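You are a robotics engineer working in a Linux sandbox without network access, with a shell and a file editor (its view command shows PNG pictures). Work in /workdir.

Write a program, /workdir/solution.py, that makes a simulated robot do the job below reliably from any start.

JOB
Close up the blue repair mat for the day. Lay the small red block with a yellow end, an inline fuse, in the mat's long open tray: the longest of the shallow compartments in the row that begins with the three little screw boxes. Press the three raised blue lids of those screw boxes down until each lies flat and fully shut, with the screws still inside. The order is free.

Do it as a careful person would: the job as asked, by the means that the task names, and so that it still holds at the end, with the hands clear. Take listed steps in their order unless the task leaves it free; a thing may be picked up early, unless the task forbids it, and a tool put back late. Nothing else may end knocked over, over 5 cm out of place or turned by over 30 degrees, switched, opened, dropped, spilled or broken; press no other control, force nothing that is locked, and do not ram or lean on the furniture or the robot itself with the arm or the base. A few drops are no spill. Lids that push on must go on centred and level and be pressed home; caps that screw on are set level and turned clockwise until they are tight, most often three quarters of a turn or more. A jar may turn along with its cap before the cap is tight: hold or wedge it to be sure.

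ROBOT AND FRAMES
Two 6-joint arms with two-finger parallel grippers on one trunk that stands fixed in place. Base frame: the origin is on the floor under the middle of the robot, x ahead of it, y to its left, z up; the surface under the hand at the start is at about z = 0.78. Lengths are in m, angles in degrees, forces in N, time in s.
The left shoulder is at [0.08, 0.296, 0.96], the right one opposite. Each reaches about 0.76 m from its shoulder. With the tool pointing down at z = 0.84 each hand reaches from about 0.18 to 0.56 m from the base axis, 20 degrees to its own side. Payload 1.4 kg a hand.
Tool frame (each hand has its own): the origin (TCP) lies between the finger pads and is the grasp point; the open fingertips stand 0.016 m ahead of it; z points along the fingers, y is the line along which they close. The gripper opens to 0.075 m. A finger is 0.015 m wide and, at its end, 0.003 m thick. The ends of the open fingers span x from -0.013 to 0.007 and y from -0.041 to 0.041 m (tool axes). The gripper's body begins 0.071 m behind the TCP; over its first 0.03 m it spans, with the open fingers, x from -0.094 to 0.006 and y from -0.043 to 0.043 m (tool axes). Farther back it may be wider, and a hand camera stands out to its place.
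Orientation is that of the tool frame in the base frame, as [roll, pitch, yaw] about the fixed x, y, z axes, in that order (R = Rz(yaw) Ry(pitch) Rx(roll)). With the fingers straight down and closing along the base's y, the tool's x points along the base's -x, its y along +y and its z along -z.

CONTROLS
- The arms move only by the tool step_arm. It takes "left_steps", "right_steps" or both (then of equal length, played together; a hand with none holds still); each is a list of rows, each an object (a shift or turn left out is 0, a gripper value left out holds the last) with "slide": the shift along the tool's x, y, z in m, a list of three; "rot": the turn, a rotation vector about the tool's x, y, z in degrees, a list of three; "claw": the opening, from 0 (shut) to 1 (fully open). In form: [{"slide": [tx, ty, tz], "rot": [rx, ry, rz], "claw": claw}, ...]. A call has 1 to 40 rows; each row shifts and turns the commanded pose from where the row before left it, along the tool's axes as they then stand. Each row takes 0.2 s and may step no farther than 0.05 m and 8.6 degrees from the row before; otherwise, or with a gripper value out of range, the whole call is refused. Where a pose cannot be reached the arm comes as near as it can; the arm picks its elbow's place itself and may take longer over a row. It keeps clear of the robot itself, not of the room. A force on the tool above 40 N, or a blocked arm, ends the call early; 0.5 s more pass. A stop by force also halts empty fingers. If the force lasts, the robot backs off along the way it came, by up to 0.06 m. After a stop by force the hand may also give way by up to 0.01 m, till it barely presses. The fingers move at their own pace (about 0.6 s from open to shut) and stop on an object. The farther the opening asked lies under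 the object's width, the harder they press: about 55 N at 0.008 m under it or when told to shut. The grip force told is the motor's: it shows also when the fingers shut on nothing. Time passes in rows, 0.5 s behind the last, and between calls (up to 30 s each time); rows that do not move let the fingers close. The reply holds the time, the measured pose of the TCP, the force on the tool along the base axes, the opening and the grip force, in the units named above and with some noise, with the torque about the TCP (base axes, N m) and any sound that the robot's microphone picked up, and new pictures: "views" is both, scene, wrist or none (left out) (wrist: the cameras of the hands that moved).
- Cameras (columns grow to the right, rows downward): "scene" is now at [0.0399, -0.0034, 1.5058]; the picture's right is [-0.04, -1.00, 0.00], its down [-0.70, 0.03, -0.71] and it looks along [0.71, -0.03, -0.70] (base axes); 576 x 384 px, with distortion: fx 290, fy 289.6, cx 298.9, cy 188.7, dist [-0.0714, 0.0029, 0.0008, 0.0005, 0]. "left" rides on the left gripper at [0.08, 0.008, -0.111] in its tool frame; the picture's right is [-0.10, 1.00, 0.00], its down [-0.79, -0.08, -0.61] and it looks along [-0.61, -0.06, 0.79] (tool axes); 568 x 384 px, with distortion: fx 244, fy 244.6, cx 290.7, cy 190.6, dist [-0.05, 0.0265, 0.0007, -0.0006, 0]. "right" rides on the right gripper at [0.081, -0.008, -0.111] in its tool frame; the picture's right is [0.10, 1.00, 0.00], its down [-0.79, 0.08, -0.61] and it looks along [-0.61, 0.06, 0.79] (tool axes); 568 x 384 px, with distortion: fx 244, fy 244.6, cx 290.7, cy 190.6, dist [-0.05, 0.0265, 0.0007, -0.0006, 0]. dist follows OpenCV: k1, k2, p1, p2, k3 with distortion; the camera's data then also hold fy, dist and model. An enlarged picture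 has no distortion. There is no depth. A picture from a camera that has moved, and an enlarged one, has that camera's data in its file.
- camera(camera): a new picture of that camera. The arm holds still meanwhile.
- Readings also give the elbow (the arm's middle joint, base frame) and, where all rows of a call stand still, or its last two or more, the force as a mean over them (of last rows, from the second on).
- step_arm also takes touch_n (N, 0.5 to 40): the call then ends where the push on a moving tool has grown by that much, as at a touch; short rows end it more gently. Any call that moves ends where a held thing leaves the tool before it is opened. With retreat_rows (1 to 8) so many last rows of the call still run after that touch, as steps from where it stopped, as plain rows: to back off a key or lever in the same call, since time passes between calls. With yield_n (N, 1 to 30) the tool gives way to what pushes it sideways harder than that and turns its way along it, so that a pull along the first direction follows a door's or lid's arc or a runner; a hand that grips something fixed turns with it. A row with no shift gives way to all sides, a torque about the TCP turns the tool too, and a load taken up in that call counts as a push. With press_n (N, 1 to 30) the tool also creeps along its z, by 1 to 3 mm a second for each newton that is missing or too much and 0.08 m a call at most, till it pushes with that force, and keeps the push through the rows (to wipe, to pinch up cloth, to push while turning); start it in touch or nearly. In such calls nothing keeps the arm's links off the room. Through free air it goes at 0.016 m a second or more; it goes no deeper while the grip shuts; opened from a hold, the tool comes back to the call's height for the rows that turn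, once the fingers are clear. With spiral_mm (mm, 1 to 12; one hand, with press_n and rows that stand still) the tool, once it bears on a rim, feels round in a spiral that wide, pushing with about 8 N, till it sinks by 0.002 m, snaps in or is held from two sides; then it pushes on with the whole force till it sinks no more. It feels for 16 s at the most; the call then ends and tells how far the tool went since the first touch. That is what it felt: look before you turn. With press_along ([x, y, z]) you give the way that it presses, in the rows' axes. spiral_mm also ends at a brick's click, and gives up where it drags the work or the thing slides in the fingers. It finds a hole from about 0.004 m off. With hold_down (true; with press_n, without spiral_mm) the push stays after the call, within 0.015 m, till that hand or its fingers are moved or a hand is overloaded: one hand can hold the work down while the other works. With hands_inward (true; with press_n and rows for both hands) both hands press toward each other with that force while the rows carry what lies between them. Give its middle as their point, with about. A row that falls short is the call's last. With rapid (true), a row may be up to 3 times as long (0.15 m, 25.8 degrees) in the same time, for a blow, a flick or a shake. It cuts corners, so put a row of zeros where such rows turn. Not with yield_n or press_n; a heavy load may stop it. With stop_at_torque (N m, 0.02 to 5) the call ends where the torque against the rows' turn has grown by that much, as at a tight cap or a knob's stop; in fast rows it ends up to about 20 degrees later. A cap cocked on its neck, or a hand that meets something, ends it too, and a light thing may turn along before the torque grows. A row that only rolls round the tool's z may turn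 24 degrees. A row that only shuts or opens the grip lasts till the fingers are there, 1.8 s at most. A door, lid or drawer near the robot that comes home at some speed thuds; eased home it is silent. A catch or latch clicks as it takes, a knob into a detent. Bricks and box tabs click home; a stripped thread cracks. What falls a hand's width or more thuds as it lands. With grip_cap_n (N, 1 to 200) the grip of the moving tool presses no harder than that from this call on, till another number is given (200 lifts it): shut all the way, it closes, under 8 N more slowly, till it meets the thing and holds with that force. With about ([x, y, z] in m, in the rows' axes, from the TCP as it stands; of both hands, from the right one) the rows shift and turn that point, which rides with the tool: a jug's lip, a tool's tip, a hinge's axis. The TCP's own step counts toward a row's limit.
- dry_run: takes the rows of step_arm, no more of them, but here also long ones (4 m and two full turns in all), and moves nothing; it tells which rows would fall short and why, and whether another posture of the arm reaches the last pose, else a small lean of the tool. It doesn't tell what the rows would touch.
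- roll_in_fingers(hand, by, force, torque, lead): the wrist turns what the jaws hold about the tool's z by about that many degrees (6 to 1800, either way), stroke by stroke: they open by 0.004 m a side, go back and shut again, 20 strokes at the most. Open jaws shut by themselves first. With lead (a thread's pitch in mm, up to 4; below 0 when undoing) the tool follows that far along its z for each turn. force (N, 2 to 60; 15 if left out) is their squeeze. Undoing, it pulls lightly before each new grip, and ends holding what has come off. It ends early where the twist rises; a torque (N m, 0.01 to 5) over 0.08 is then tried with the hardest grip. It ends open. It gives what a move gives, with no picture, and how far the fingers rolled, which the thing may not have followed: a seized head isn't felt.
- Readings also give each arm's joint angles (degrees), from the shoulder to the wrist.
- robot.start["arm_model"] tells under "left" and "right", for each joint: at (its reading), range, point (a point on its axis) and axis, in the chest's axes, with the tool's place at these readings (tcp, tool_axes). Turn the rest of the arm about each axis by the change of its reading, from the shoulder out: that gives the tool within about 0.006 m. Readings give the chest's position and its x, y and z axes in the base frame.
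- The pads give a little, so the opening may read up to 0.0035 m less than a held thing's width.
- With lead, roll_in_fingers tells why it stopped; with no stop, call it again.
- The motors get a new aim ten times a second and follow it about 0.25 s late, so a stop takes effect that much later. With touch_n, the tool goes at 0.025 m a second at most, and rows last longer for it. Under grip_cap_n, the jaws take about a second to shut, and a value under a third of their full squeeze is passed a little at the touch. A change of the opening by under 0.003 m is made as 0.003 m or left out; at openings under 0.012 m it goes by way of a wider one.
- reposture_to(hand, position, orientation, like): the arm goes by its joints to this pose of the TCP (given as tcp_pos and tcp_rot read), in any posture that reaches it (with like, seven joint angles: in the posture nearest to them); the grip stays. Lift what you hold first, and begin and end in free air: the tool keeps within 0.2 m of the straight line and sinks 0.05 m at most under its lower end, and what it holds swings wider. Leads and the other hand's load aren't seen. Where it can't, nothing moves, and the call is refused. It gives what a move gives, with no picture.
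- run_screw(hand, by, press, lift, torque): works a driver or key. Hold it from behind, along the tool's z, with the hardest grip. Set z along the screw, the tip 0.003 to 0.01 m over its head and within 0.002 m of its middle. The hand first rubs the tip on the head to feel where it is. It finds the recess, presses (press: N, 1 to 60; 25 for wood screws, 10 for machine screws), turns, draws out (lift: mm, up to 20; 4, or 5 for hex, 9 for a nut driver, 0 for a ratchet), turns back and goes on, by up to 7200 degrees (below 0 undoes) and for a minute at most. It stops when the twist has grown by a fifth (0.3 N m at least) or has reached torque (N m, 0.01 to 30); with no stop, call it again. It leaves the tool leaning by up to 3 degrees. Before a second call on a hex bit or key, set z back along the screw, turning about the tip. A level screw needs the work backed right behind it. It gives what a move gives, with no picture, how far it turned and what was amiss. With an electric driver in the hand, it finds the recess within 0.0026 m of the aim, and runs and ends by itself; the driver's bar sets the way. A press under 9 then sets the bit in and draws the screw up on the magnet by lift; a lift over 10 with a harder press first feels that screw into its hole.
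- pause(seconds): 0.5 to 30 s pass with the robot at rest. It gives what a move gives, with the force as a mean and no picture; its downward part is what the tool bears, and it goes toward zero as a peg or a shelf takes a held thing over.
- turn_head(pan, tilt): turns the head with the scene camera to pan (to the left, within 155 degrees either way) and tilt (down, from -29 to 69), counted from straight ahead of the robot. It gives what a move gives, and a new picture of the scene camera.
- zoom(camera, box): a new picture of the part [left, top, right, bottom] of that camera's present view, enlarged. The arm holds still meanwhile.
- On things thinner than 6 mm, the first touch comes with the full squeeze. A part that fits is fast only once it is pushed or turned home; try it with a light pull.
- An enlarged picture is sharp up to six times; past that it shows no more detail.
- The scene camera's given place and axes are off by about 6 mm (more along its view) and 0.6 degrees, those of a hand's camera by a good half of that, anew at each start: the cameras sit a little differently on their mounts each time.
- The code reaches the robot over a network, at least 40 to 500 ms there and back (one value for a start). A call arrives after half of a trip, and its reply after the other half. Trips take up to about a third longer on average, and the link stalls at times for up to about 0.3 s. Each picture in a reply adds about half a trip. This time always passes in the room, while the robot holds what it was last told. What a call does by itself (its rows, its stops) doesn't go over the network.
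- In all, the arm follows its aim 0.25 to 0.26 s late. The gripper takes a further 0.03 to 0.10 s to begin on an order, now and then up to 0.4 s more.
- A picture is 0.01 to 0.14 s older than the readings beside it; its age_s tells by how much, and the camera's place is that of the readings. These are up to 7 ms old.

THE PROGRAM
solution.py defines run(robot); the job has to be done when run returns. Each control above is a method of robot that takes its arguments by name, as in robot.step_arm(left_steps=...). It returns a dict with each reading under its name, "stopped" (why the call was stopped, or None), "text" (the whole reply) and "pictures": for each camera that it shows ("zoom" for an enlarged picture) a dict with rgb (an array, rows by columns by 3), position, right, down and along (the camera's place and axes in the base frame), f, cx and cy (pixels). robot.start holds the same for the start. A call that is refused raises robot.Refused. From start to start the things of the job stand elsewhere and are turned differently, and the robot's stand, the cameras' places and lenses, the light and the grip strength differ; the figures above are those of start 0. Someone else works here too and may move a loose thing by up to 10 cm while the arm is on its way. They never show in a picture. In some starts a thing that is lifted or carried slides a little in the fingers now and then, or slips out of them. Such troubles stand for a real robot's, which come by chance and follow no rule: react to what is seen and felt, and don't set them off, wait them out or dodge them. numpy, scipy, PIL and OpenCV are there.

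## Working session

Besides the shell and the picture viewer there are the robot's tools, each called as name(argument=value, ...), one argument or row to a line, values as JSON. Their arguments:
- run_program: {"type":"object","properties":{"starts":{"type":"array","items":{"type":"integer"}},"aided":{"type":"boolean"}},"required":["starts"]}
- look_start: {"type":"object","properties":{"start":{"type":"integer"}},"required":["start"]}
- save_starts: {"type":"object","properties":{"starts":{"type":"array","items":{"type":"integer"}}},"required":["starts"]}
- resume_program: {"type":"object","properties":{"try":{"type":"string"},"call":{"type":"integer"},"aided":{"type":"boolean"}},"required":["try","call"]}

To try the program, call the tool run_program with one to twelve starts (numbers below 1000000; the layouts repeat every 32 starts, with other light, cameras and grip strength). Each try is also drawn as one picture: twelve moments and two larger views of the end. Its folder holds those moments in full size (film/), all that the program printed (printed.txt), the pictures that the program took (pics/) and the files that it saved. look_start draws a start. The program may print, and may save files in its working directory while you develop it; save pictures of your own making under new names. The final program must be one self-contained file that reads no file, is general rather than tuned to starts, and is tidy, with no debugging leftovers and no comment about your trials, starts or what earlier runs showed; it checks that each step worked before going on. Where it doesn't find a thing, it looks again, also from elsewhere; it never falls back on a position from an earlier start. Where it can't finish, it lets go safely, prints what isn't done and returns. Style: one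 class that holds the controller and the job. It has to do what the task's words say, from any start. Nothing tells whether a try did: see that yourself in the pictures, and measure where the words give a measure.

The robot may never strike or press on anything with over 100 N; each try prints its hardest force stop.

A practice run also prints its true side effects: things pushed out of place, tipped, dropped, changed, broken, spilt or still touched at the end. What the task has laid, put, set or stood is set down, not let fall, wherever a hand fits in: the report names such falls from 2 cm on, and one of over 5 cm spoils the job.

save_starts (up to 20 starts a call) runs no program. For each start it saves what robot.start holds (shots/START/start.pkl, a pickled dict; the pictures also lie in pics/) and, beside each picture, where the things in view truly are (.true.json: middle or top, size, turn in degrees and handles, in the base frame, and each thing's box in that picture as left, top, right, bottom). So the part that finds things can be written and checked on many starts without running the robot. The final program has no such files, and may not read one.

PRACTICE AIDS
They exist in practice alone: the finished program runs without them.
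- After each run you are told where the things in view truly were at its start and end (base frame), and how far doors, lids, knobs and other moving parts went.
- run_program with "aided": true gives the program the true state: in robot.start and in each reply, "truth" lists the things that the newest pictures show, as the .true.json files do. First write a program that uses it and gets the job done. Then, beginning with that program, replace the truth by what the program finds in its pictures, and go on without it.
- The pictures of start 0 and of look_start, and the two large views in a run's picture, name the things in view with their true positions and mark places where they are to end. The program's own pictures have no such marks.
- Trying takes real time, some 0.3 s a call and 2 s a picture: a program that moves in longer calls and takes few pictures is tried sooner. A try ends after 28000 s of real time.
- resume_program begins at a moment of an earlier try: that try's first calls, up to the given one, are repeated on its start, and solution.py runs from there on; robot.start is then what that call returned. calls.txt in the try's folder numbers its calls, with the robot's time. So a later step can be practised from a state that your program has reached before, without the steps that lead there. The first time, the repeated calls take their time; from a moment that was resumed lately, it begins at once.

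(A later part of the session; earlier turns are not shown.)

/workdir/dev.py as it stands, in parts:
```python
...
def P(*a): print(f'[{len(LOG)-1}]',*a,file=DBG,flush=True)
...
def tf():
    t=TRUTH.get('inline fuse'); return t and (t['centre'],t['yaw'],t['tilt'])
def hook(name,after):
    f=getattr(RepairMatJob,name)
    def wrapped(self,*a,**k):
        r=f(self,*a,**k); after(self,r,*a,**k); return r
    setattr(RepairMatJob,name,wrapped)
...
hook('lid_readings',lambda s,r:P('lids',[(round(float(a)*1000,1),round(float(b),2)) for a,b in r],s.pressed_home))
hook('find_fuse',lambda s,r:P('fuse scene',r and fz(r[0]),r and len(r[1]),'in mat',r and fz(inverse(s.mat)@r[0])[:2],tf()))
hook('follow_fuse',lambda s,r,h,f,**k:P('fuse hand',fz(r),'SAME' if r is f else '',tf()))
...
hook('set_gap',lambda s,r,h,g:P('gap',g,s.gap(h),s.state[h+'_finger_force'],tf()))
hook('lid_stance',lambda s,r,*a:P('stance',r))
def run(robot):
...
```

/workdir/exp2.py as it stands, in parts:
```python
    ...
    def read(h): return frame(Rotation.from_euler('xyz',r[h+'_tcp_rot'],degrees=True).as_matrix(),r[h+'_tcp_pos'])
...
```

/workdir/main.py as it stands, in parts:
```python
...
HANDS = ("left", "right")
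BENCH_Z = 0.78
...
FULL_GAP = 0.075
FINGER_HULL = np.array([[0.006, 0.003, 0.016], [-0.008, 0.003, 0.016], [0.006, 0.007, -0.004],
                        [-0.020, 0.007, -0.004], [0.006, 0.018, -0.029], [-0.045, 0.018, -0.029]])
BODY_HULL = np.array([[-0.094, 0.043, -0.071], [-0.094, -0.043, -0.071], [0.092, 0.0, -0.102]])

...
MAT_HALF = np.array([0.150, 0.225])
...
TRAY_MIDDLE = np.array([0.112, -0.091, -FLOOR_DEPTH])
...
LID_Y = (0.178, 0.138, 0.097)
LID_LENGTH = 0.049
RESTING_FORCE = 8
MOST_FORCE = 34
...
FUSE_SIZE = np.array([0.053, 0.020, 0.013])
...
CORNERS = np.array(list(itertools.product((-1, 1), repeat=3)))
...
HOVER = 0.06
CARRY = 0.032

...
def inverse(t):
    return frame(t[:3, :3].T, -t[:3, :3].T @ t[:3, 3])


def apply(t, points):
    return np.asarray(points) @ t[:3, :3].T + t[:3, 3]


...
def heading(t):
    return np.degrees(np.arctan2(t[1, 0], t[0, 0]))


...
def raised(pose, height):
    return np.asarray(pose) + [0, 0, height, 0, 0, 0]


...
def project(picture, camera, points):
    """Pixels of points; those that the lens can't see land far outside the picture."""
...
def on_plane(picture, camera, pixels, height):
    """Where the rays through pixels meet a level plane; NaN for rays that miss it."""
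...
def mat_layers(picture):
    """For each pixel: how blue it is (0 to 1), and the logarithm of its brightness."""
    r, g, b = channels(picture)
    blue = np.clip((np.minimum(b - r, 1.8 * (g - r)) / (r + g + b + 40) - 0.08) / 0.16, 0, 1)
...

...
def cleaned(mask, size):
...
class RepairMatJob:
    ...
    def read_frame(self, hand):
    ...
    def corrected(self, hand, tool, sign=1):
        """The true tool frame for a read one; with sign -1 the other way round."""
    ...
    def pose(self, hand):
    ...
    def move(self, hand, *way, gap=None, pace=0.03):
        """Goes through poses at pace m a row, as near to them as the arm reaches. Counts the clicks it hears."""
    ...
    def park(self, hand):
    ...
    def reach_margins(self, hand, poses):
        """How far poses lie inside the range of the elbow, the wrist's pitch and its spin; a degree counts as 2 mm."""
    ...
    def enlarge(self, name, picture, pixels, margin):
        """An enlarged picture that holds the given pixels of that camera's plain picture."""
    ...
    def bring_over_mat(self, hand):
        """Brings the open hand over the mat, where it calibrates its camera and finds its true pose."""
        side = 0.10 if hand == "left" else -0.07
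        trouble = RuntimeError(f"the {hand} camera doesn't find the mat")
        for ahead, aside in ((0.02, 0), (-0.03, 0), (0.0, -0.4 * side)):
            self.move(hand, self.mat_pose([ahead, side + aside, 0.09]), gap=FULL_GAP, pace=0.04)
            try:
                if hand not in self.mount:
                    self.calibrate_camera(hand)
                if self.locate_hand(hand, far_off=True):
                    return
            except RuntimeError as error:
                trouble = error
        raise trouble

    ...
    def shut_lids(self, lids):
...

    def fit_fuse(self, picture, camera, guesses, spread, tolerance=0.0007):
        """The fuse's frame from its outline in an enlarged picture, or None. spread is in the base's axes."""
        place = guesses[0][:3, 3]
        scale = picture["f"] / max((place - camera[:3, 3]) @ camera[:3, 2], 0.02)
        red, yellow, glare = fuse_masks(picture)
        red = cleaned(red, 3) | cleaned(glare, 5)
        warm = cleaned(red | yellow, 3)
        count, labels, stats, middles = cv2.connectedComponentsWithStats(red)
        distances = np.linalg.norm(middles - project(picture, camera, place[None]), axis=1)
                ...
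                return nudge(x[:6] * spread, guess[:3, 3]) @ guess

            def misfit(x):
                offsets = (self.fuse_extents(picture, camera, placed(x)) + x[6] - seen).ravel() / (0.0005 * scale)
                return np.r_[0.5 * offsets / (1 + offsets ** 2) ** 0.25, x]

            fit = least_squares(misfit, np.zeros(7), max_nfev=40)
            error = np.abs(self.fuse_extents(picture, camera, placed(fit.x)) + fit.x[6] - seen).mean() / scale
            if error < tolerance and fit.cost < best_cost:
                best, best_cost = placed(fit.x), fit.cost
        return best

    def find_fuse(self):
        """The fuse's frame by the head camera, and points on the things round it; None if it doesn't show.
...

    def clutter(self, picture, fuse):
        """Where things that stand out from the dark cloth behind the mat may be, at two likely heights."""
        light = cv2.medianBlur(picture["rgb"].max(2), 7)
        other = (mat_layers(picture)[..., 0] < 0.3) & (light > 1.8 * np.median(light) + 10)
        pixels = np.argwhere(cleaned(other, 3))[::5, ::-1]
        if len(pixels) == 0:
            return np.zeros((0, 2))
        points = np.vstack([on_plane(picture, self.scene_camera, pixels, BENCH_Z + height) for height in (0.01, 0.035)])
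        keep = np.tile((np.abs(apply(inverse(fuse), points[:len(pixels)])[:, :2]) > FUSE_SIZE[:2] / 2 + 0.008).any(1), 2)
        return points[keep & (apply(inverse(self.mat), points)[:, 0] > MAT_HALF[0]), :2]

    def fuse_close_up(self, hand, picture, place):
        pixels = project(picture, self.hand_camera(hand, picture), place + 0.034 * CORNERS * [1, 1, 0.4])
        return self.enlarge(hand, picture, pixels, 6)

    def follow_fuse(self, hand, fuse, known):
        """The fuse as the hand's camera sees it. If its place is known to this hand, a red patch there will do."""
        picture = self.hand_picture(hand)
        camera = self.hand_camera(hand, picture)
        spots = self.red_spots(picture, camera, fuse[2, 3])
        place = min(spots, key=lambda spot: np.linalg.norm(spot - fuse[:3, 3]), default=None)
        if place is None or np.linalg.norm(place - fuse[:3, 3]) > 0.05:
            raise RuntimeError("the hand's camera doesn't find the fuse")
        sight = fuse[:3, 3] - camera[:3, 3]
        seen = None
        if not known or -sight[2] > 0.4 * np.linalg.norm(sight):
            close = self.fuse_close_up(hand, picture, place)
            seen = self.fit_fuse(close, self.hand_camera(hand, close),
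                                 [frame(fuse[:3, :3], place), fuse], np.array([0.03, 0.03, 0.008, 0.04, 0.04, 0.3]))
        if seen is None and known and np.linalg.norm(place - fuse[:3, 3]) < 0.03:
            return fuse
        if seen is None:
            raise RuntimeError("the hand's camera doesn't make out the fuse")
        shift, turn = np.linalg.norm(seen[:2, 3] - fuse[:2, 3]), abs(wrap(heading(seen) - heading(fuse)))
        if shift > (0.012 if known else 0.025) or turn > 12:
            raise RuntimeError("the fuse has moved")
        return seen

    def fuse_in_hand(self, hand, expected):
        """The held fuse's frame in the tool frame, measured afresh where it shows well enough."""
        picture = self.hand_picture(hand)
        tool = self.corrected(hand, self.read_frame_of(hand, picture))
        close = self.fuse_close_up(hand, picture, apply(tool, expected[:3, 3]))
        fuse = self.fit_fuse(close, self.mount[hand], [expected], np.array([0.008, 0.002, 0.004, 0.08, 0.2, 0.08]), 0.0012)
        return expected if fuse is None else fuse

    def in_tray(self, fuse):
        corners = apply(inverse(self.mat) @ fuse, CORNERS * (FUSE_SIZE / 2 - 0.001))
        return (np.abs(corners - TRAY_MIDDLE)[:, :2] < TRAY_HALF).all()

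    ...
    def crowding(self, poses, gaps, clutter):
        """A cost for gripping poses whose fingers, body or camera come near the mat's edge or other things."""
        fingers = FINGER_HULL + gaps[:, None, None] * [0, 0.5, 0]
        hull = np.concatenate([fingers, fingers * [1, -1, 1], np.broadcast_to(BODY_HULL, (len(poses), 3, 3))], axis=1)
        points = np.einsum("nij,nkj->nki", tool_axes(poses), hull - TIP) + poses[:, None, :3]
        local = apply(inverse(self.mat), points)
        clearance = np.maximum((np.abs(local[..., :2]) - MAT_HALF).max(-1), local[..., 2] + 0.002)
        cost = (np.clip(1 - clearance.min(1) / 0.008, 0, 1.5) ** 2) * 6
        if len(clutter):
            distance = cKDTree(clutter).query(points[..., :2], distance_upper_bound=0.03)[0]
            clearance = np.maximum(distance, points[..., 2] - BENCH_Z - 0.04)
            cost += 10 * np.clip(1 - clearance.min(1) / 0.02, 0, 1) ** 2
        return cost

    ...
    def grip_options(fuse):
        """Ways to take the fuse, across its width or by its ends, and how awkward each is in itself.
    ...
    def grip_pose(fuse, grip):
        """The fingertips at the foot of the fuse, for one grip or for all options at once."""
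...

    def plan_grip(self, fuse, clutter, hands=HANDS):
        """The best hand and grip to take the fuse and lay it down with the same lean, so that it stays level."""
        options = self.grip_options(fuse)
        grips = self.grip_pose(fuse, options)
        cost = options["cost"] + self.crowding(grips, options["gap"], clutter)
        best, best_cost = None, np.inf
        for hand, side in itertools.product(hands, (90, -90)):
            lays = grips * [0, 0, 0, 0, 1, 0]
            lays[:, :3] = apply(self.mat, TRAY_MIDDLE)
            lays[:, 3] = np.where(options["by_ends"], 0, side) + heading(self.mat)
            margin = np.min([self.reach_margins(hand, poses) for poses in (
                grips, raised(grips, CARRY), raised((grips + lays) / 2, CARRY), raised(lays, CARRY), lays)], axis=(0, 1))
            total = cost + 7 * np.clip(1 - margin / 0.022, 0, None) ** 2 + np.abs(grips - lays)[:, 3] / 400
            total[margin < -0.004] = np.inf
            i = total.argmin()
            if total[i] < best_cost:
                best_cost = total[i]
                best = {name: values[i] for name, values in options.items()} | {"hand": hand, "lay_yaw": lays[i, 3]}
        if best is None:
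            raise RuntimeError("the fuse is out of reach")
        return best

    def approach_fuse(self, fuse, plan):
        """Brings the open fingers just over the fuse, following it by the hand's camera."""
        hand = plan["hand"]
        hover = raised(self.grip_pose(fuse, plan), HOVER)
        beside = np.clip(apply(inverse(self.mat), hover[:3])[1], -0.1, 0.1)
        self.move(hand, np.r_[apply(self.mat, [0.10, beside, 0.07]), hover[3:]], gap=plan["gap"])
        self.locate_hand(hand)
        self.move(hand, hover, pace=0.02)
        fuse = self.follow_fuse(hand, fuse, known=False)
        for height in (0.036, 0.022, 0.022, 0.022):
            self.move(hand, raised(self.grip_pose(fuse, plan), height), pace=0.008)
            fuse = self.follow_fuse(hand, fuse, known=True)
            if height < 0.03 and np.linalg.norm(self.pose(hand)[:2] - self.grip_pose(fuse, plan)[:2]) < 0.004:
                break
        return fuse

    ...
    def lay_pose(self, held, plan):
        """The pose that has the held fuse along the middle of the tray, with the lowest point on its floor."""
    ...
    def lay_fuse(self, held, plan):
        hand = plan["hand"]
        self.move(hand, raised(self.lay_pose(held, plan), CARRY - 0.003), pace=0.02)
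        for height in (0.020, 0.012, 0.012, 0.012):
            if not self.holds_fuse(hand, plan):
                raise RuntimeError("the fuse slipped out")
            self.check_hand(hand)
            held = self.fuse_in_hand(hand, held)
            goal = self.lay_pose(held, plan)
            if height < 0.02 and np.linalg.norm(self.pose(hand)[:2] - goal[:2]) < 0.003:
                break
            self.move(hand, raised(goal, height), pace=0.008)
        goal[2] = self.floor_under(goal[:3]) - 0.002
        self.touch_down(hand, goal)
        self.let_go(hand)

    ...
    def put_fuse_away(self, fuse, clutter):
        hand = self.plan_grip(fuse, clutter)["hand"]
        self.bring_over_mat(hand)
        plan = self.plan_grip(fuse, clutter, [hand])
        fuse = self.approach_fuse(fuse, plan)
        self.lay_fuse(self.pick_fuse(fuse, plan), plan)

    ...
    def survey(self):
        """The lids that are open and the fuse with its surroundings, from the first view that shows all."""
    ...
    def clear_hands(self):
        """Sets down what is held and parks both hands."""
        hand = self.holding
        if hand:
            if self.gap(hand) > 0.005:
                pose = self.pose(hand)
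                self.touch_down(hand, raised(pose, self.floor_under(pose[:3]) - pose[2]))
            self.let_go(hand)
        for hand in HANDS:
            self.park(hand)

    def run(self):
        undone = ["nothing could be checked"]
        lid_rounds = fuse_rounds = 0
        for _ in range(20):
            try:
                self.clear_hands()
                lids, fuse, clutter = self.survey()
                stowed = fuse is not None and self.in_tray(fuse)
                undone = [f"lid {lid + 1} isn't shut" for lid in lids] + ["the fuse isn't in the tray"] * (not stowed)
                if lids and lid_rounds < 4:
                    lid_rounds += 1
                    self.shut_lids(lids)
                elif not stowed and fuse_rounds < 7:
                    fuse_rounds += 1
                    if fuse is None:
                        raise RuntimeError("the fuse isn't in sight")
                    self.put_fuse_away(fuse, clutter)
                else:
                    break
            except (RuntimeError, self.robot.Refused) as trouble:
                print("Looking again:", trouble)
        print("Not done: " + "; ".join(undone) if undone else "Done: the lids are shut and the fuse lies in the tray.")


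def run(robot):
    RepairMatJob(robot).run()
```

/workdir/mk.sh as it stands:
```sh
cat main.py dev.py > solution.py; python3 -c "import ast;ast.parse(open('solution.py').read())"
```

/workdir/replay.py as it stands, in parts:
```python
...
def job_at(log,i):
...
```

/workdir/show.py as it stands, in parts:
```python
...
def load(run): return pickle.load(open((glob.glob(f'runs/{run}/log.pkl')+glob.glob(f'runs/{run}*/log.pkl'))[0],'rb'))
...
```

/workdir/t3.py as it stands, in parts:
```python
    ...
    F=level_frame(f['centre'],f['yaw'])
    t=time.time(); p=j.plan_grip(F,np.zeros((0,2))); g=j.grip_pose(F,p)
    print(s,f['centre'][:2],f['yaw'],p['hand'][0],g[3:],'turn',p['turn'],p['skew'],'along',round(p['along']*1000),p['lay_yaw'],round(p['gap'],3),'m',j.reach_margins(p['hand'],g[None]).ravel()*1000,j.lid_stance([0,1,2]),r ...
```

```bash
cd /workdir && for s in 37 61; do echo == $s; grep -n -A200 'plan ' runs/010_start$s/dbg.txt | tail -48 | cut -c1-190; done
```

```text
== 37
58:[65] plan {'turn': 0.0, 'skew': -8.0, 'pitch': 42.0, 'roll': -4.0, 'by_ends': 0.0, 'size': 0.02, 'along': -0.004, 'gap': 0.05, 'cost': 5.673, 'hand': 'right', 'lay_yaw': 89.858}
59-[66]    move r t 96.5 at [ 370.  -117.4  884.5    0.4    0.2    0.9] err [-0.8  1.1  5.5] F [-7.3, -4.1, -0.5] gap 0.0749 elb 86.0  
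60-[67] calib right [1.  2.3 1.7]
61-[69] locate right True [14.1 -5.4  2.8  0.   3.5 -1.3]
62:[69] plan {'turn': 0.0, 'skew': -16.0, 'pitch': 34.0, 'roll': 0.0, 'by_ends': 0.0, 'size': 0.02, 'along': -0.004, 'gap': 0.055, 'cost': 3.145, 'hand': 'right', 'lay_yaw': 89.858}
63-[70]    move r t 103.8 at [451.8 -91.6 859.   62.8  33.4  -0.1] err [ 0.9 -1.4  0. ] F [0.6, 0.8, 1.2] gap 0.0551 elb 110.3  
64-[72] locate right True [11.1 -8.7 -4.  -0.2  3.7 -0.4]
65-[73]    move r t 108.9 at [618.9 -89.7 844.1  63.7  33.9  -0. ] err [0.4 1.  0.3] F [-14.1, -3.4, -1.5] gap 0.0551 elb 47.7  
66-[76] fuse hand [616.9 -93.  790.   78.8   3.   -0.5]  ([0.602, -0.09, 0.786], 80.0, 0)
67-[77]    move r t 113.3 at [614.8 -94.1 814.1  62.7  33.4   0.8] err [-2.6  0.3 -9.1] F [8.0, 2.1, 0.0] gap 0.0551 elb 53.4  
68-[80] fuse hand [616.7 -94.1 790.6  78.6   3.6  -0.6]  ([0.602, -0.09, 0.786], 80.0, 0)
69-[81]    move r t 117.2 at [618.1 -93.9 808.7  62.6  34.1   0.2] err [ 0.9  1.6 -1.2] F [9.0, 1.4, 0.0] gap 0.0551 elb 55.2  
70-[84] fuse hand [616.3 -95.  791.3  77.9   3.8  -0.9]  ([0.602, -0.09, 0.786], 80.0, 0)
71-[85]    move r t 121.5 at [614.6 -96.3 798.9  62.   34.1   0.3] err [-2.2  0.1 -3.6] F [4.1, 1.0, -0.4] gap 0.0551 elb 58.7  
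72-[86]    move r t 123.0 at [616.5 -98.5 798.3  61.7  34.   -0.2] err [-0.3 -2.1  5.4] F [0.9, 0.8, 0.0] gap 0.0551 elb 58.9  
73-[87]    move r t 124.6 at [618.5 -97.3 798.6  62.   34.4  -0.5] err [ 1.7 -0.8  6.4] F [-12.6, -3.0, -0.3] gap 0.0551 elb 58.9  
74-[88]    move r t 126.0 at [620.4 -96.  797.2  62.1  34.5  -0.7] err [3.6 0.5 4.6] F [-7.5, -1.6, 0.1] gap 0.0551 elb 58.4  
75-[89]    move r t 127.5 at [618.1 -95.5 793.1  61.9  34.1  -0.3] err [1.3 1.  1.8] F [-3.5, 0.2, 1.6] gap 0.0551 elb 58.3  
76-[90]    move r t 128.9 at [615.7 -96.4 786.   61.7  33.9   0. ] err [-1.1  0.  -1. ] F [2.2, -0.4, 0.9] gap 0.0551 elb 59.6  
77-[90] touch_down -2.5
78-[91] gap 0 0.0194 51.0 ([0.605, -0.09, 0.787], 61.0, 0)
79-[92]    move r t 132.3 at [609.5 -98.  800.7  60.9  32.5   1.9] err [ -6.8  -1.  -19.9] F [8.9, 3.1, -2.4] gap 0.0194 elb 56.5  
80-[93]    move r t 133.6 at [618.5 -97.2 823.6  61.9  34.3  -0.3] err [ 2.3 -0.2  3. ] F [5.5, 2.8, -1.5] gap 0.0194 elb 55.2  
81-[94]    move r t 136.3 at [ 465.1 -141.8  818.3   90.2   33.9   -0.7] err [ 2.4 -0.   2.9] F [6.0, 1.8, -0.8] gap 0.0191 elb 101.3  
82-[96] locate right True [ 10.8 -12.6  -2.8   0.4   3.2  -0.4]
83-[99] held [  -3.8    0.2   10.3  178.9  -38.3 -177.6] [ 0.9  0.2 -2.1 -2.5  0.5  0.9] ([0.451, -0.132, 0.822], 89.0, 1)
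84-[100]    move r t 142.8 at [ 466.3 -140.2  816.1   90.3   34.7   -1.6] err [ 3.3 -0.4  9.7] F [0.3, -2.3, 1.9] gap 0.0191 elb 101.5  
85-[102] locate right True [11.9 -8.7 -1.3  0.8  2.7 -0.9]
86-[105] held [  -2.6    0.2    8.5  178.7  -39.3 -176.9] [ 1.2 -0.  -1.7 -0.5  0.9  0.3] ([0.453, -0.129, 0.819], 89.0, 1)
87-[106]    move r t 149.5 at [ 460.9 -137.1  797.9   88.4   34.     0.6] err [-2.1  0.6 -0.5] F [-3.6, -1.4, 2.2] gap 0.0191 elb 101.9  
88-[108] locate right True [12.2 -7.8 -0.8  0.7  2.8 -1. ]
89-[111] held [  -2.1   -0.     7.8 -179.3  -41.7  179.1] [ 0.4 -0.2 -0.7  3.1  2.5 -0.6] ([0.447, -0.129, 0.8], 88.0, 1)
90-[112]    move r t 156.4 at [ 462.3 -136.5  791.9   89.7   33.9    0.2] err [-0.4  0.5 -0.3] F [-3.2, -0.9, 1.7] gap 0.0191 elb 101.9  
91-[113]    move r t 157.9 at [ 463.  -137.2  787.7   90.4   33.8   -0.1] err [ 0.3 -0.2  1.8] F [-3.5, -0.2, 2.5] gap 0.0191 elb 101.9  
92-[114]    move r t 159.4 at [ 463.1 -137.3  786.7   90.4   34.6    0.1] err [ 0.4 -0.3  5. ] F [-7.6, -1.5, 4.2] gap 0.0191 elb 101.9  
93-[115]    move r t 160.9 at [ 462.6 -135.9  786.5   90.2   34.6    0.2] err [-0.1  1.1  5.8] F [-0.5, -2.1, 7.0] gap 0.0191 elb 101.9  
94-[116]    move r t 162.4 at [ 462.8 -135.9  785.8   90.2   34.6    0.2] err [0.1 1.1 5.3] F [-5.4, -2.9, 10.6] gap 0.0191 elb 101.9  
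95-[116] touch_down 4.8
96-[117] gap 0.0321 0.0317 0.0 ([0.449, -0.129, 0.789], 90.0, 0)
97-[118]    move r t 165.5 at [ 457.  -138.3  788.4   89.4   33.4    1.9] err [ -3.4  -2.6 -27.3] F [2.7, -1.6, -2.0] gap 0.032 elb 101.2  
98-[119]    move r t 166.7 at [ 462.  -137.1  813.4   90.3   33.6    0.3] err [ 1.6 -1.4 -2.4] F [-0.7, 0.4, -3.4] gap 0.032 elb 99.6  
99-[120]    move r t 168.6 at [ 461.8 -137.2  879.    90.3   33.6    0.3] err [-0.2 -0.1 -1. ] F [0.8, -0.1, -2.7] gap 0.032 elb 91.7  
100-[121]    move r t 173.1 at [ 278.4 -458.4  971.5    0.6    1.2    0.8] err [-1.6  1.6  1.5] F [-3.3, 3.3, -1.9] gap 0.032 elb 101.2  
101-[123] mat True [351.1 -48.5 789.   -0.1   0.    0. ] [0.335, -0.05, 0.784]
102-[124] lids [(0.0, 0.23), (0.0, 0.25), (0.0, 0.23)] {0, 1, 2}
103-[125] fuse scene [ 465.  -128.4  789.4   89.8   -0.6    0.2] 0 in mat [114.1 -79.6] ([0.449, -0.129, 0.789], 90.0, 0)
== 61
82-[96]    move r t 130.2 at [ 694.2 -134.1  822.3  -24.9   46.5   13. ] err [ 2.4  0.5 10. ] F [2.8, 0.2, 1.4] gap 0.0609 elb 52.8  
83-[98] fuse hand [ 693.2 -138.3  792.2  131.8   -1.3    0.1] SAME ([0.695, -0.128, 0.786], 132.0, 0)
84-[99]    move r t 133.8 at [ 691.9 -135.1  814.4  -24.5   46.1   12.4] err [ 0.1 -0.6 -1.7] F [-9.1, -2.9, 2.4] gap 0.0609 elb 53.5  
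85-[100]    move r t 135.4 at [ 690.3 -134.5  807.4  -23.9   45.8   11.7] err [-1.5  0.1 -1. ] F [5.4, 2.2, 0.5] gap 0.0609 elb 53.5  
86-[101]    move r t 136.7 at [ 689.6 -135.2  799.4  -23.7   45.4   11.3] err [-2.2 -0.6 -2. ] F [-4.3, -1.7, 1.3] gap 0.0609 elb 53.5  
87-[102]    move r t 138.1 at [ 695.2 -134.1  796.7  -24.8   46.5   12.8] err [3.4 0.4 3.3] F [6.6, 1.9, 0.3] gap 0.0609 elb 53.7  
88-[103]    move r t 139.4 at [ 694.5 -133.8  795.3  -24.9   46.6   13. ] err [2.7 0.8 4.6] F [9.6, 3.8, 1.9] gap 0.0609 elb 54.3  
89-[104]    move r t 140.8 at [ 694.4 -133.9  794.4  -24.7   46.7   12.7] err [2.6 0.6 5.1] F [-0.3, -0.2, 3.4] gap 0.0609 elb 54.4  
90-[105]    move r t 142.1 at [ 694.4 -134.   794.1  -24.5   46.7   12.6] err [2.6 0.5 5.7] F [1.3, 0.9, 4.1] gap 0.0609 elb 54.5  
91-[106]    move r t 143.5 at [ 694.1 -134.   793.5  -24.4   46.6   12.3] err [2.3 0.6 5.2] F [-7.8, -2.6, 4.5] gap 0.0609 elb 54.0  
92-[107]    move r t 144.6 at [ 694.2 -134.1  793.   -24.5   46.6   12.4] err [2.4 0.5 4.7] F [-9.7, -2.1, 5.1] gap 0.0609 elb 54.1  
93-[108]    move r t 145.8 at [ 694.2 -133.7  793.1  -24.5   46.8   12.5] err [2.4 0.9 4.9] F [2.5, 2.4, 6.9] gap 0.0609 elb 54.5  
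94-[109]    move r t 146.9 at [ 694.  -133.8  792.7  -24.7   46.9   12.6] err [2.2 0.8 4.5] F [-0.1, 1.3, 6.1] gap 0.0609 elb 54.9  
95-[110]    move r t 148.0 at [ 694.  -133.8  792.6  -24.5   46.6   12.5] err [2.2 0.7 4.3] F [-3.0, 0.2, 6.1] gap 0.0609 elb 54.5  
96-[111]    move r t 149.2 at [ 693.9 -133.7  792.2  -24.3   46.3   12.3] err [2.1 0.8 3.9] F [-0.1, 1.2, 7.3] gap 0.0609 elb 53.7  
97-[111] touch_down 1.9
98-[112] gap 0 0.0191 51.9 ([0.698, -0.141, 0.788], 162.0, 6)
99-[113]    move r t 152.2 at [ 688.4 -145.6  791.3  -23.3   44.5    9.5] err [ -1.7   0.2 -30.9] F [-1.6, -1.2, 0.7] gap 0.0191 elb 52.5  
100-[114]    move r t 153.6 at [ 675.1 -147.1  795.3  -20.4   41.2    5.8] err [-14.9  -1.3 -26.9] F [5.7, 1.6, -2.7] gap 0.0191 elb 49.8  
101-[115]    move r t 154.9 at [ 686.3 -144.9  818.2  -23.    44.3    8.8] err [-3.7  0.9 -4. ] F [3.8, 2.0, -2.3] gap 0.0189 elb 50.3  
102-[116]    move r t 159.2 at [ 447.7 -191.8  817.    90.5   45.9   -1.3] err [-0.8  3.9  0.7] F [-0.6, 0.9, -1.0] gap 0.0189 elb 108.8  
103-[118] locate right True [ 5.6 -9.7  0.7  0.5  1.3  2.4]
104-[121] held [   0.1    0.    11.2   -0.    47.1 -179.9] SAME ([0.456, -0.175, 0.821], -92.0, 6)
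105-[122]    move r t 165.1 at [ 451.3 -194.7  814.8   90.2   46.8   -1.2] err [2.8 0.9 7.5] F [-3.9, 1.4, 0.7] gap 0.0189 elb 106.8  
106-[124] locate right True [ 5.5 -9.1  1.8  1.   0.6  2.3]
107-[127] held [   0.1    0.    11.2   -0.    47.1 -179.9] SAME ([0.449, -0.179, 0.818], -90.0, 4)
108-[128]    move r t 170.9 at [ 450.1 -196.5  801.8   89.8   46.    -0.6] err [ 1.6 -0.8  2.5] F [-3.6, 0.1, 1.8] gap 0.0189 elb 106.4  
109-[130] locate right True [  5.3 -10.3   2.1   1.   -0.2   2.2]
110-[133] held [ -4.4  -0.3  14.2  -2.1  52.7 176. ] [-4.5 -0.3  3.1 -2.6  5.7  1.1] ([0.448, -0.184, 0.803], -90.0, 3)
111-[134]    move r t 176.4 at [ 446.5 -200.3  799.5   88.4   45.8    0.2] err [-1.6  0.6 -0.9] F [0.6, 0.9, -0.3] gap 0.0189 elb 106.4  
112-[136] locate right True [ 4.5 -9.5  2.3  1.1 -0.5  2.3]
113-[139] held [ -14.2    0.7   24.7    4.5   55.9 -179.4] [-9.8  1.  10.4  2.6  3.2  2.8] ([0.444, -0.184, 0.801], -91.0, 2)
114-[140]    move r t 182.2 at [ 449.2 -216.2  801.2   90.9   45.6    0.3] err [-0.5 -1.  -0.8] F [-6.3, 1.8, 0.6] gap 0.0189 elb 101.4  
115-[141]    move r t 183.6 at [ 449.5 -216.5  795.7   91.8   45.8    0.3] err [-0.1 -1.2  0.4] F [-4.8, 1.6, 1.0] gap 0.0189 elb 100.8  
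116-[142]    move r t 184.9 at [ 452.2 -216.1  791.    92.4   45.8   -0.4] err [ 2.5 -0.8  1.3] F [-2.3, 0.7, 1.5] gap 0.0189 elb 100.8  
117-[143]    move r t 186.2 at [ 453.2 -215.8  788.7   92.3   46.1   -0.7] err [ 3.5 -0.6  3.8] F [3.1, -0.6, 2.5] gap 0.0189 elb 101.3  
118-[144]    move r t 187.6 at [ 451.9 -214.2  787.6   92.2   47.3   -0.9] err [2.2 1.1 4.8] F [-5.6, 0.2, 3.6] gap 0.0189 elb 102.1  
119-[145]    move r t 188.9 at [ 452.1 -214.   787.3   92.6   47.2   -1.1] err [2.4 1.2 5.8] F [-1.5, -2.0, 6.8] gap 0.0189 elb 102.0  
120-[146]    move r t 190.3 at [ 452.  -213.9  786.6   92.    47.    -0.6] err [2.4 1.4 5.3] F [-3.7, -1.5, 9.4] gap 0.0189 elb 101.9  
121-[146] touch_down 5.6
122-[147] gap 0.0319 0.0319 0.1 ([0.452, -0.201, 0.789], -89.0, 0)
123-[148]    move r t 193.1 at [ 440.  -213.3  788.9   90.    44.9    3.5] err [-12.   -3.4 -27.8] F [-0.1, 1.1, -2.4] gap 0.0319 elb 101.2  
124-[149]    move r t 194.5 at [ 450.8 -211.9  815.3   92.8   45.5   -0.6] err [-1.2 -2.  -1.4] F [2.1, 0.2, -2.0] gap 0.0319 elb 100.0  
125-[150]    move r t 196.2 at [ 450.5 -212.7  879.1   92.5   45.5   -0.4] err [-0.3 -0.8 -0.9] F [-1.0, 0.6, -2.4] gap 0.0319 elb 93.3  
126-[151]    move r t 201.1 at [ 280.3 -456.9  972.1    0.6    0.8    0.7] err [0.3 3.1 2.1] F [-1.3, 1.2, -2.0] gap 0.0319 elb 97.6  
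127-[153] mat True [ 337.3 -107.   789.    -0.6    0.     0. ] [0.335, -0.1, 0.784]
128-[154] lids [(0.0, 0.29), (0.0, 0.3), (0.0, 0.3)] {0, 1, 2}
129-[155] fuse scene [ 447.8 -209.5  789.4  -88.6    0.8   -0.3] 0 in mat [ 111.6 -101.4] ([0.446, -0.201, 0.789], -88.0, 0)
```

```bash
cd /workdir && cat > held.py <<'E'
from replay import *
import glob,sys
for d in sorted(glob.glob('runs/*')):
    if d<'runs/'+sys.argv[1]: continue
    log=pickle.load(open(d+'/log.pkl','rb'))
    m=[t for t in log[0]['truth'] if 'silicone' in t['name']][0]['centre']
    out=[]
    for i,l in enumerate(log[:-1]):
        if l['call']=='camera' and 'fuse_in_hand' in l['tag']:
            j=job_at(log,i); h=l['kw']['camera']
            t=[t for t in l['truth'] if t['name']=='inline fuse']
            if not t: continue
            t=t[0]
            c=apply(j.mat,np.array(t['centre'])-[m[0],m[1],0.789])
            tool=j.corrected(h,j.read_frame(h))
            out.append(f"{i}:{apply(inverse(tool),c)*1000} y{t['yaw']:.0f} t{t['tilt']} p{j.pose(h)[4]:.0f}")
    print(d[5:],*out)
E
python3 held.py 009; python3 show.py 010_start37 99,105,111 3 0.9; cp v/a.png v/b.png;  python3 show.py 010_start61 121,133,139 3 0.9; python3 - <<'E'
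import cv2,numpy as np
cv2.imwrite('/workdir/v/a.png',np.vstack([cv2.imread('/workdir/v/b.png'),cv2.imread('/workdir/v/a.png')]))
E
```

```text
009_start33 94:[-4.  -0.6 10.3] y90 t0 p1 100:[-3.8 -0.4 10.2] y90 t1 p0
009_start35 111:[ 5.9  0.8 12.8] y90 t1 p-2 117:[ 6.8  0.7 11.4] y89 t1 p-2
009_start37 196:[-2.  -0.1 16.2] y90 t1 p36 202:[-1.6 -1.1 15.9] y91 t1 p36
009_start39 99:[-4.3  0.2 15.7] y89 t2 p25 105:[-5.3 -0.3 16.4] y91 t1 p26
009_start41 104:[ 5.4 -0.5 13.7] y90 t2 p-1 110:[ 6.5 -0.4 11.9] y90 t3 p0
009_start44 92:[-4.6  0.6 13.8] y-89 t2 p27 98:[-5.3  0.2 13.5] y-90 t0 p26
009_start47 97:[-4.8 -1.3 10.7] y89 t1 p1 103:[-4.9 -1.7 10.7] y91 t1 p1
009_start51 111:[-1.3  0.5 12.3] y90 t1 p16 117:[-0.7  1.2 12.4] y90 t1 p16
009_start57 94:[-3.5  1.1 15.7] y-90 t1 p36 100:[-2.3  0.  15.7] y-89 t0 p36
009_start59
010_start34 98:[ 1.7 -1.4 12.6] y89 t3 p32 104:[-0.8 -1.5 13.1] y89 t1 p33
010_start37 98:[-13.8  -2.4  22.6] y89 t1 p34 104:[-7.7 -1.5 19.7] y89 t1 p35 110:[-8.  -1.5 19.2] y88 t1 p34
010_start58 101:[-5.1  0.6 20.1] y92 t2 p46 107:[-4.7  1.7 19.8] y90 t2 p48 113:[-5.   1.3 20.2] y98 t3 p45 119:[-5.4  2.2 20.8] y99 t3 p45
010_start59 97:[ 3.3 -1.  12.9] y-90 t2 p44 103:[ 3.7 -2.3 13.6] y-91 t1 p43 109:[ 3.6 -2.  13.4] y-92 t1 p42 115:[ 2.9 -1.7 12.6] y-90 t1 p41
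010_start61 120:[-5.9  2.  19.2] y-92 t6 p48 126:[-6.3  1.9 19.8] y-90 t4 p47 132:[-5.1  0.1 18.7] y-90 t3 p46 138:[-6.   0.6 20.3] y-91 t2 p46
010_start62 115:[ 1.6  0.6 11.3] y91 t1 p35 121:[ 1.3  1.  11.6] y91 t2 p37 127:[ 1.7  0.5 11. ] y92 t1 p36
```

View /workdir/v/a.png

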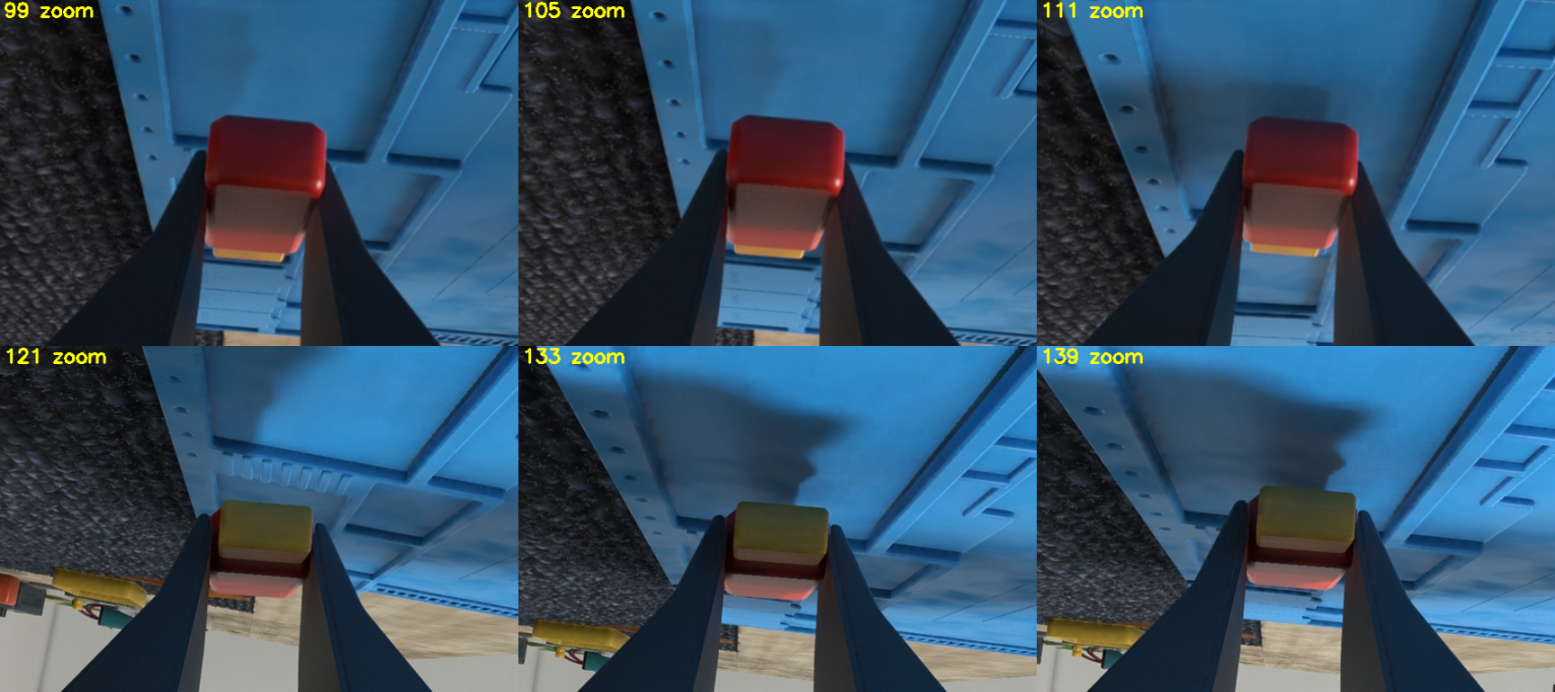

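```bash
cd /workdir && cp main.py old/main_010.py 2>/dev/null || (mkdir -p old && cp main.py old/main_010.py); python3 - <<'E'
import re
s=open('main.py').read()
def rep(a,b):
    global s
    assert s.count(a)==1,(s.count(a),a)
    s=s.replace(a,b)
rep('''FINGER_HULL = np.array([[0.006, 0.003, 0.016], [-0.008, 0.003, 0.016], [0.006, 0.007, -0.004],
                        [-0.020, 0.007, -0.004], [0.006, 0.018, -0.029], [-0.045, 0.018, -0.029]])
''','''FINGER_HULL = np.array([[x, thickness, z] for back, thickness, z in (
    (-0.008, 0.003, 0.016), (-0.014, 0.005, 0.006), (-0.020, 0.007, -0.004), (-0.032, 0.012, -0.016),
    (-0.045, 0.018, -0.029)) for x in np.linspace(0.006, back, 3)])
''')
rep('LID_LENGTH = 0.049\n','')
rep('RESTING_FORCE = 8','RESTING_FORCE = 6')
rep('CARRY = 0.032','CARRY = 0.030')
i=s.index('    def clutter(self'); j=s.index('    def fuse_close_up')
s=s[:i]+'''    def clutter(self, picture, fuse):
        """For a low and a high level: where the things that stand out from the dark bench would be at that level."""
        light = cv2.medianBlur(picture["rgb"].max(2), 7)
        other = (mat_layers(picture)[..., 0] < 0.3) & (light > 1.8 * np.median(light) + 10)
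        _, labels, stats, _ = cv2.connectedComponentsWithStats(cleaned(other, 3))
        pixels = np.argwhere((labels > 0) & (stats[labels, 4] > 150))[::5, ::-1]
        if len(pixels) == 0:
            return {}
        low, high = (on_plane(picture, self.scene_camera, pixels, BENCH_Z + height) for height in (0.01, 0.035))
        keep = (np.abs(apply(inverse(fuse), low)[:, :2]) > FUSE_SIZE[:2] / 2 + 0.008).any(1)
        keep &= apply(inverse(self.mat), high)[:, 0] > MAT_HALF[0]
        return {points[0, 2]: points[:, :2] for points in (low[keep], high[keep]) if len(points)}

'''+s[j:]
i=s.index('    def fuse_close_up'); j=s.index('    def follow_fuse')
s=s[:i]+s[j:]
rep('''            close = self.fuse_close_up(hand, picture, place)
''','''            close = self.enlarge(hand, picture, project(picture, camera, place + 0.034 * CORNERS * [1, 1, 0.4]), 6)
''')
i=s.index('    def fuse_in_hand'); j=s.index('    def in_tray')
s=s[:i]+s[j:]
rep('def fit_fuse(self, picture, camera, guesses, spread, tolerance=0.0007):','def fit_fuse(self, picture, camera, guesses, spread):')
rep('error < tolerance and','error < 0.0007 and')
rep('''        if len(clutter):
            distance = cKDTree(clutter).query(points[..., :2], distance_upper_bound=0.03)[0]
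            clearance = np.maximum(distance, points[..., 2] - BENCH_Z - 0.04)
            cost += 10 * np.clip(1 - clearance.min(1) / 0.02, 0, 1) ** 2
''','''        for level, places in clutter.items():
            distance = cKDTree(places).query(points[..., :2], distance_upper_bound=0.02)[0]
            clearance = np.hypot(distance, np.maximum(points[..., 2] - level, 0))
            cost += 25 * np.clip(1 - clearance.min(1) / 0.02, 0, 1) ** 2
''')
rep('def plan_grip(self, fuse, clutter, hands=HANDS):','def plan_grip(self, fuse, clutter):')
rep('itertools.product(hands, (90, -90))','itertools.product(HANDS, (90, -90))')
rep('total[margin < -0.004]','total[margin < -0.008]')
rep('''            held = self.fuse_in_hand(hand, held)
            goal = self.lay_pose(held, plan)
''','')
rep('''        hand = plan["hand"]
        self.move(hand, raised(self.lay_pose(held, plan), CARRY - 0.003), pace=0.02)
''','''        hand, goal = plan["hand"], self.lay_pose(held, plan)
        self.move(hand, raised(goal, CARRY - 0.003), pace=0.02)
''')
rep('''        hand = self.plan_grip(fuse, clutter)["hand"]
        self.bring_over_mat(hand)
        plan = self.plan_grip(fuse, clutter, [hand])
''','''        for hand in HANDS:
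            if hand not in self.mount:   # its reach can't be judged before it has seen the mat
                self.bring_over_mat(hand)
        plan = self.plan_grip(fuse, clutter)
        self.bring_over_mat(plan["hand"])
''')
rep('''        side = 0.10 if hand == "left" else -0.07
''','''        other, side = ("right", 0.10) if hand == "left" else ("left", -0.07)
        self.park(other)
''')
open('main.py','w').write(s)
d=open('dev.py').read()
d=re.sub(r"hook\('fuse_in_hand'.*\n","",d)
d=d.replace("r and len(r[1])","r and [len(v) for v in r[1].values()]")
d=d.replace("hook('lid_stance'","hook('check_hand',lambda s,r,h:P('   truth',tf()) if s.holding else None)\nhook('lid_stance'")
open('dev.py','w').write(d)
E
sed -i 's/np.zeros((0,2))/{}/' t3.py
cat > q2.py <<'E'
from replay import *
import time
log=load(sys.argv[1]); k=[i for i,l in enumerate(log) if 'find_fuse' in l['tag']][int(sys.argv[2])]
j=job_at(log,k-1); j.robot.i=k-1
j.scene=[l for l in log[:k] if l['call']=='turn_head'][-1]['pictures']['scene']
fuse,cl=j.find_fuse()
m=[t for t in log[0]['truth'] if 'silicone' in t['name']][0]['centre']
j.error['right'][:2]=j.mat[:2,3]-m[:2]
self=j
options = self.grip_options(fuse)
grips = self.grip_pose(fuse, options)
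t=time.time();crowd=self.crowding(grips, options["gap"], cl); print(time.time()-t)
cost = options["cost"] + crowd
for hand, side in itertools.product(HANDS, (90, -90)):
    lays = grips * [0, 0, 0, 0, 1, 0]
    lays[:, :3] = apply(self.mat, TRAY_MIDDLE)
    lays[:, 3] = np.where(options["by_ends"], 0, side) + heading(self.mat)
    M=np.array([self.reach_margins(hand, poses) for poses in (grips, raised(grips, CARRY), raised((grips + lays) / 2, CARRY), raised(lays, CARRY), lays)])
    margin = M.min((0,1))
    total = cost + 7 * np.clip(1 - margin / 0.022, 0, None) ** 2 + np.abs(grips - lays)[:, 3] / 400
    for be in (0,1):
        t=total+1000*(options['by_ends']!=be)+1000*(margin<-0.008)
        i=t.argmin()
        if t[i]<1000: print(hand,side,'ends',be,'total %.1f own %.1f crowd %.1f margin %.1f'%(t[i],options['cost'][i],crowd[i],margin[i]*1000),{k:round(float(v[i]),3) for k,v in options.items()},grips[i,3:])
print({round(k,3):len(v) for k,v in cl.items()})
E
python3 q2.py 010_start58 1; python3 q2.py 010_start59 1;  python3 q2.py 010_start62 2; python3 q2.py 010_start61 2
python3 - <<'E'
import glob,pickle,numpy as np
# free-air downward load in touch-down moves
v=[]
for d in sorted(glob.glob('/workdir/runs/0[01][09]_*')):
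    log=pickle.load(open(d+'/log.pkl','rb'))
    for l in log:
        if l['call']=='step_arm' and ('approach' in l['tag'] or 'bring' in l['tag']):
            h='left' if abs(l['left_tcp_pos'][0]-0.3)>0.03 else 'right'
            v.append(l[h+'_force'][2])
print(np.percentile(v,[0,5,50,95,99,100]),len(v))
E
```

```text
0.33161139488220215
left -90 ends 0 total 45.0 own 10.6 crowd 26.5 margin -1.2 {'turn': 180.0, 'skew': 8.0, 'pitch': 46.0, 'roll': 12.0, 'by_ends': 0.0, 'size': 0.02, 'along': -0.004, 'gap': 0.038, 'cost': 10.597} [-56.  46.  12.]
right 90 ends 1 total 19.2 own 8.7 crowd 5.3 margin 3.1 {'turn': 270.0, 'skew': 0.0, 'pitch': 46.0, 'roll': 0.0, 'by_ends': 1.0, 'size': 0.053, 'along': 0.0, 'gap': 0.075, 'cost': 8.674} [26. 46.  0.]
right -90 ends 1 total 19.2 own 8.7 crowd 5.3 margin 3.1 {'turn': 270.0, 'skew': 0.0, 'pitch': 46.0, 'roll': 0.0, 'by_ends': 1.0, 'size': 0.053, 'along': 0.0, 'gap': 0.075, 'cost': 8.674} [26. 46.  0.]
{np.float64(0.79): 1101, np.float64(0.815): 1101}
0.28165221214294434
left 90 ends 1 total 20.1 own 9.4 crowd 6.1 margin 4.3 {'turn': 90.0, 'skew': 0.0, 'pitch': 46.0, 'roll': 0.0, 'by_ends': 1.0, 'size': 0.053, 'along': 0.0, 'gap': 0.067, 'cost': 9.374} [-32.4  46.    0. ]
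left -90 ends 1 total 20.1 own 9.4 crowd 6.1 margin 4.3 {'turn': 90.0, 'skew': 0.0, 'pitch': 46.0, 'roll': 0.0, 'by_ends': 1.0, 'size': 0.053, 'along': 0.0, 'gap': 0.067, 'cost': 9.374} [-32.4  46.    0. ]
right 90 ends 0 total 7.2 own 7.1 crowd 0.0 margin 21.6 {'turn': 180.0, 'skew': -8.0, 'pitch': 44.0, 'roll': -4.0, 'by_ends': 0.0, 'size': 0.02, 'along': 0.007, 'gap': 0.05, 'cost': 7.132} [49.6 44.  -4. ]
{np.float64(0.79): 1201, np.float64(0.815): 1201}
0.4461491107940674
left -90 ends 0 total 19.8 own 7.0 crowd 0.3 margin -7.3 {'turn': 180.0, 'skew': 8.0, 'pitch': 46.0, 'roll': 0.0, 'by_ends': 0.0, 'size': 0.02, 'along': -0.004, 'gap': 0.05, 'cost': 6.958} [-39.3  46.    0. ]
right 90 ends 0 total 9.5 own 9.0 crowd 0.0 margin 18.0 {'turn': 180.0, 'skew': 24.0, 'pitch': 38.0, 'roll': 12.0, 'by_ends': 0.0, 'size': 0.02, 'along': -0.004, 'gap': 0.061, 'cost': 9.006} [-23.3  38.   12. ]
right 90 ends 1 total 8.2 own 5.5 crowd 2.5 margin 18.7 {'turn': 270.0, 'skew': 0.0, 'pitch': 36.0, 'roll': 0.0, 'by_ends': 1.0, 'size': 0.053, 'along': 0.0, 'gap': 0.067, 'cost': 5.45} [42.7 36.   0. ]
right -90 ends 0 total 13.8 own 7.3 crowd 0.0 margin 1.0 {'turn': 180.0, 'skew': 24.0, 'pitch': 32.0, 'roll': 12.0, 'by_ends': 0.0, 'size': 0.02, 'along': -0.004, 'gap': 0.061, 'cost': 7.277} [-23.3  32.   12. ]
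right -90 ends 1 total 8.2 own 5.5 crowd 2.5 margin 18.7 {'turn': 270.0, 'skew': 0.0, 'pitch': 36.0, 'roll': 0.0, 'by_ends': 1.0, 'size': 0.053, 'along': 0.0, 'gap': 0.067, 'cost': 5.45} [42.7 36.   0. ]
{np.float64(0.79): 1820, np.float64(0.815): 1820}
0.35349345207214355
right 90 ends 0 total 13.1 own 12.2 crowd 0.0 margin 15.5 {'turn': 180.0, 'skew': 24.0, 'pitch': 46.0, 'roll': 12.0, 'by_ends': 0.0, 'size': 0.02, 'along': -0.004, 'gap': 0.061, 'cost': 12.172} [-24.6  46.   12. ]
right 90 ends 1 total 10.3 own 8.7 crowd 0.0 margin 11.8 {'turn': 270.0, 'skew': 0.0, 'pitch': 46.0, 'roll': 0.0, 'by_ends': 1.0, 'size': 0.053, 'along': 0.0, 'gap': 0.075, 'cost': 8.674} [41.4 46.   0. ]
right -90 ends 1 total 10.3 own 8.7 crowd 0.0 margin 11.8 {'turn': 270.0, 'skew': 0.0, 'pitch': 46.0, 'roll': 0.0, 'by_ends': 1.0, 'size': 0.053, 'along': 0.0, 'gap': 0.075, 'cost': 8.674} [41.4 46.   0. ]
{np.float64(0.79): 1298, np.float64(0.815): 1298}
[-3.5   -2.315 -0.5    2.615  3.589  3.9  ] 138
```

```bash
cd /workdir && python3 - <<'E'
s=open('main.py').read()
i=s.index('    def run(self):'); j=s.index('def run(robot):')
s=s[:i]+'''    def run(self):
        troubles = (RuntimeError, ValueError, self.robot.Refused)
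        undone = ["nothing could be checked"]
        lid_rounds = fuse_rounds = 0
        for _ in range(20):
            try:
                self.clear_hands()
                lids, fuse, clutter = self.survey()
                stowed = fuse is not None and self.in_tray(fuse)
                undone = [f"lid {lid + 1} isn't shut" for lid in lids] + ["the fuse isn't in the tray"] * (not stowed)
                if lids and lid_rounds < 4:
                    lid_rounds += 1
                    self.shut_lids(lids)
                elif not stowed and fuse_rounds < 7:
                    fuse_rounds += 1
                    if fuse is None:
                        raise RuntimeError("the fuse isn't in sight")
                    self.put_fuse_away(fuse, clutter)
                else:
                    break
            except troubles as trouble:
                print("Looking again:", trouble)
        try:
            self.clear_hands()
        except troubles:
            undone.append("the hands aren't clear")
        print("Not done: " + "; ".join(undone) if undone else "Done: the lids are shut and the fuse lies in the tray.")


'''+s[j:]
open('main.py','w').write(s)
E
sh mk.sh
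```

```text
(no output)
```

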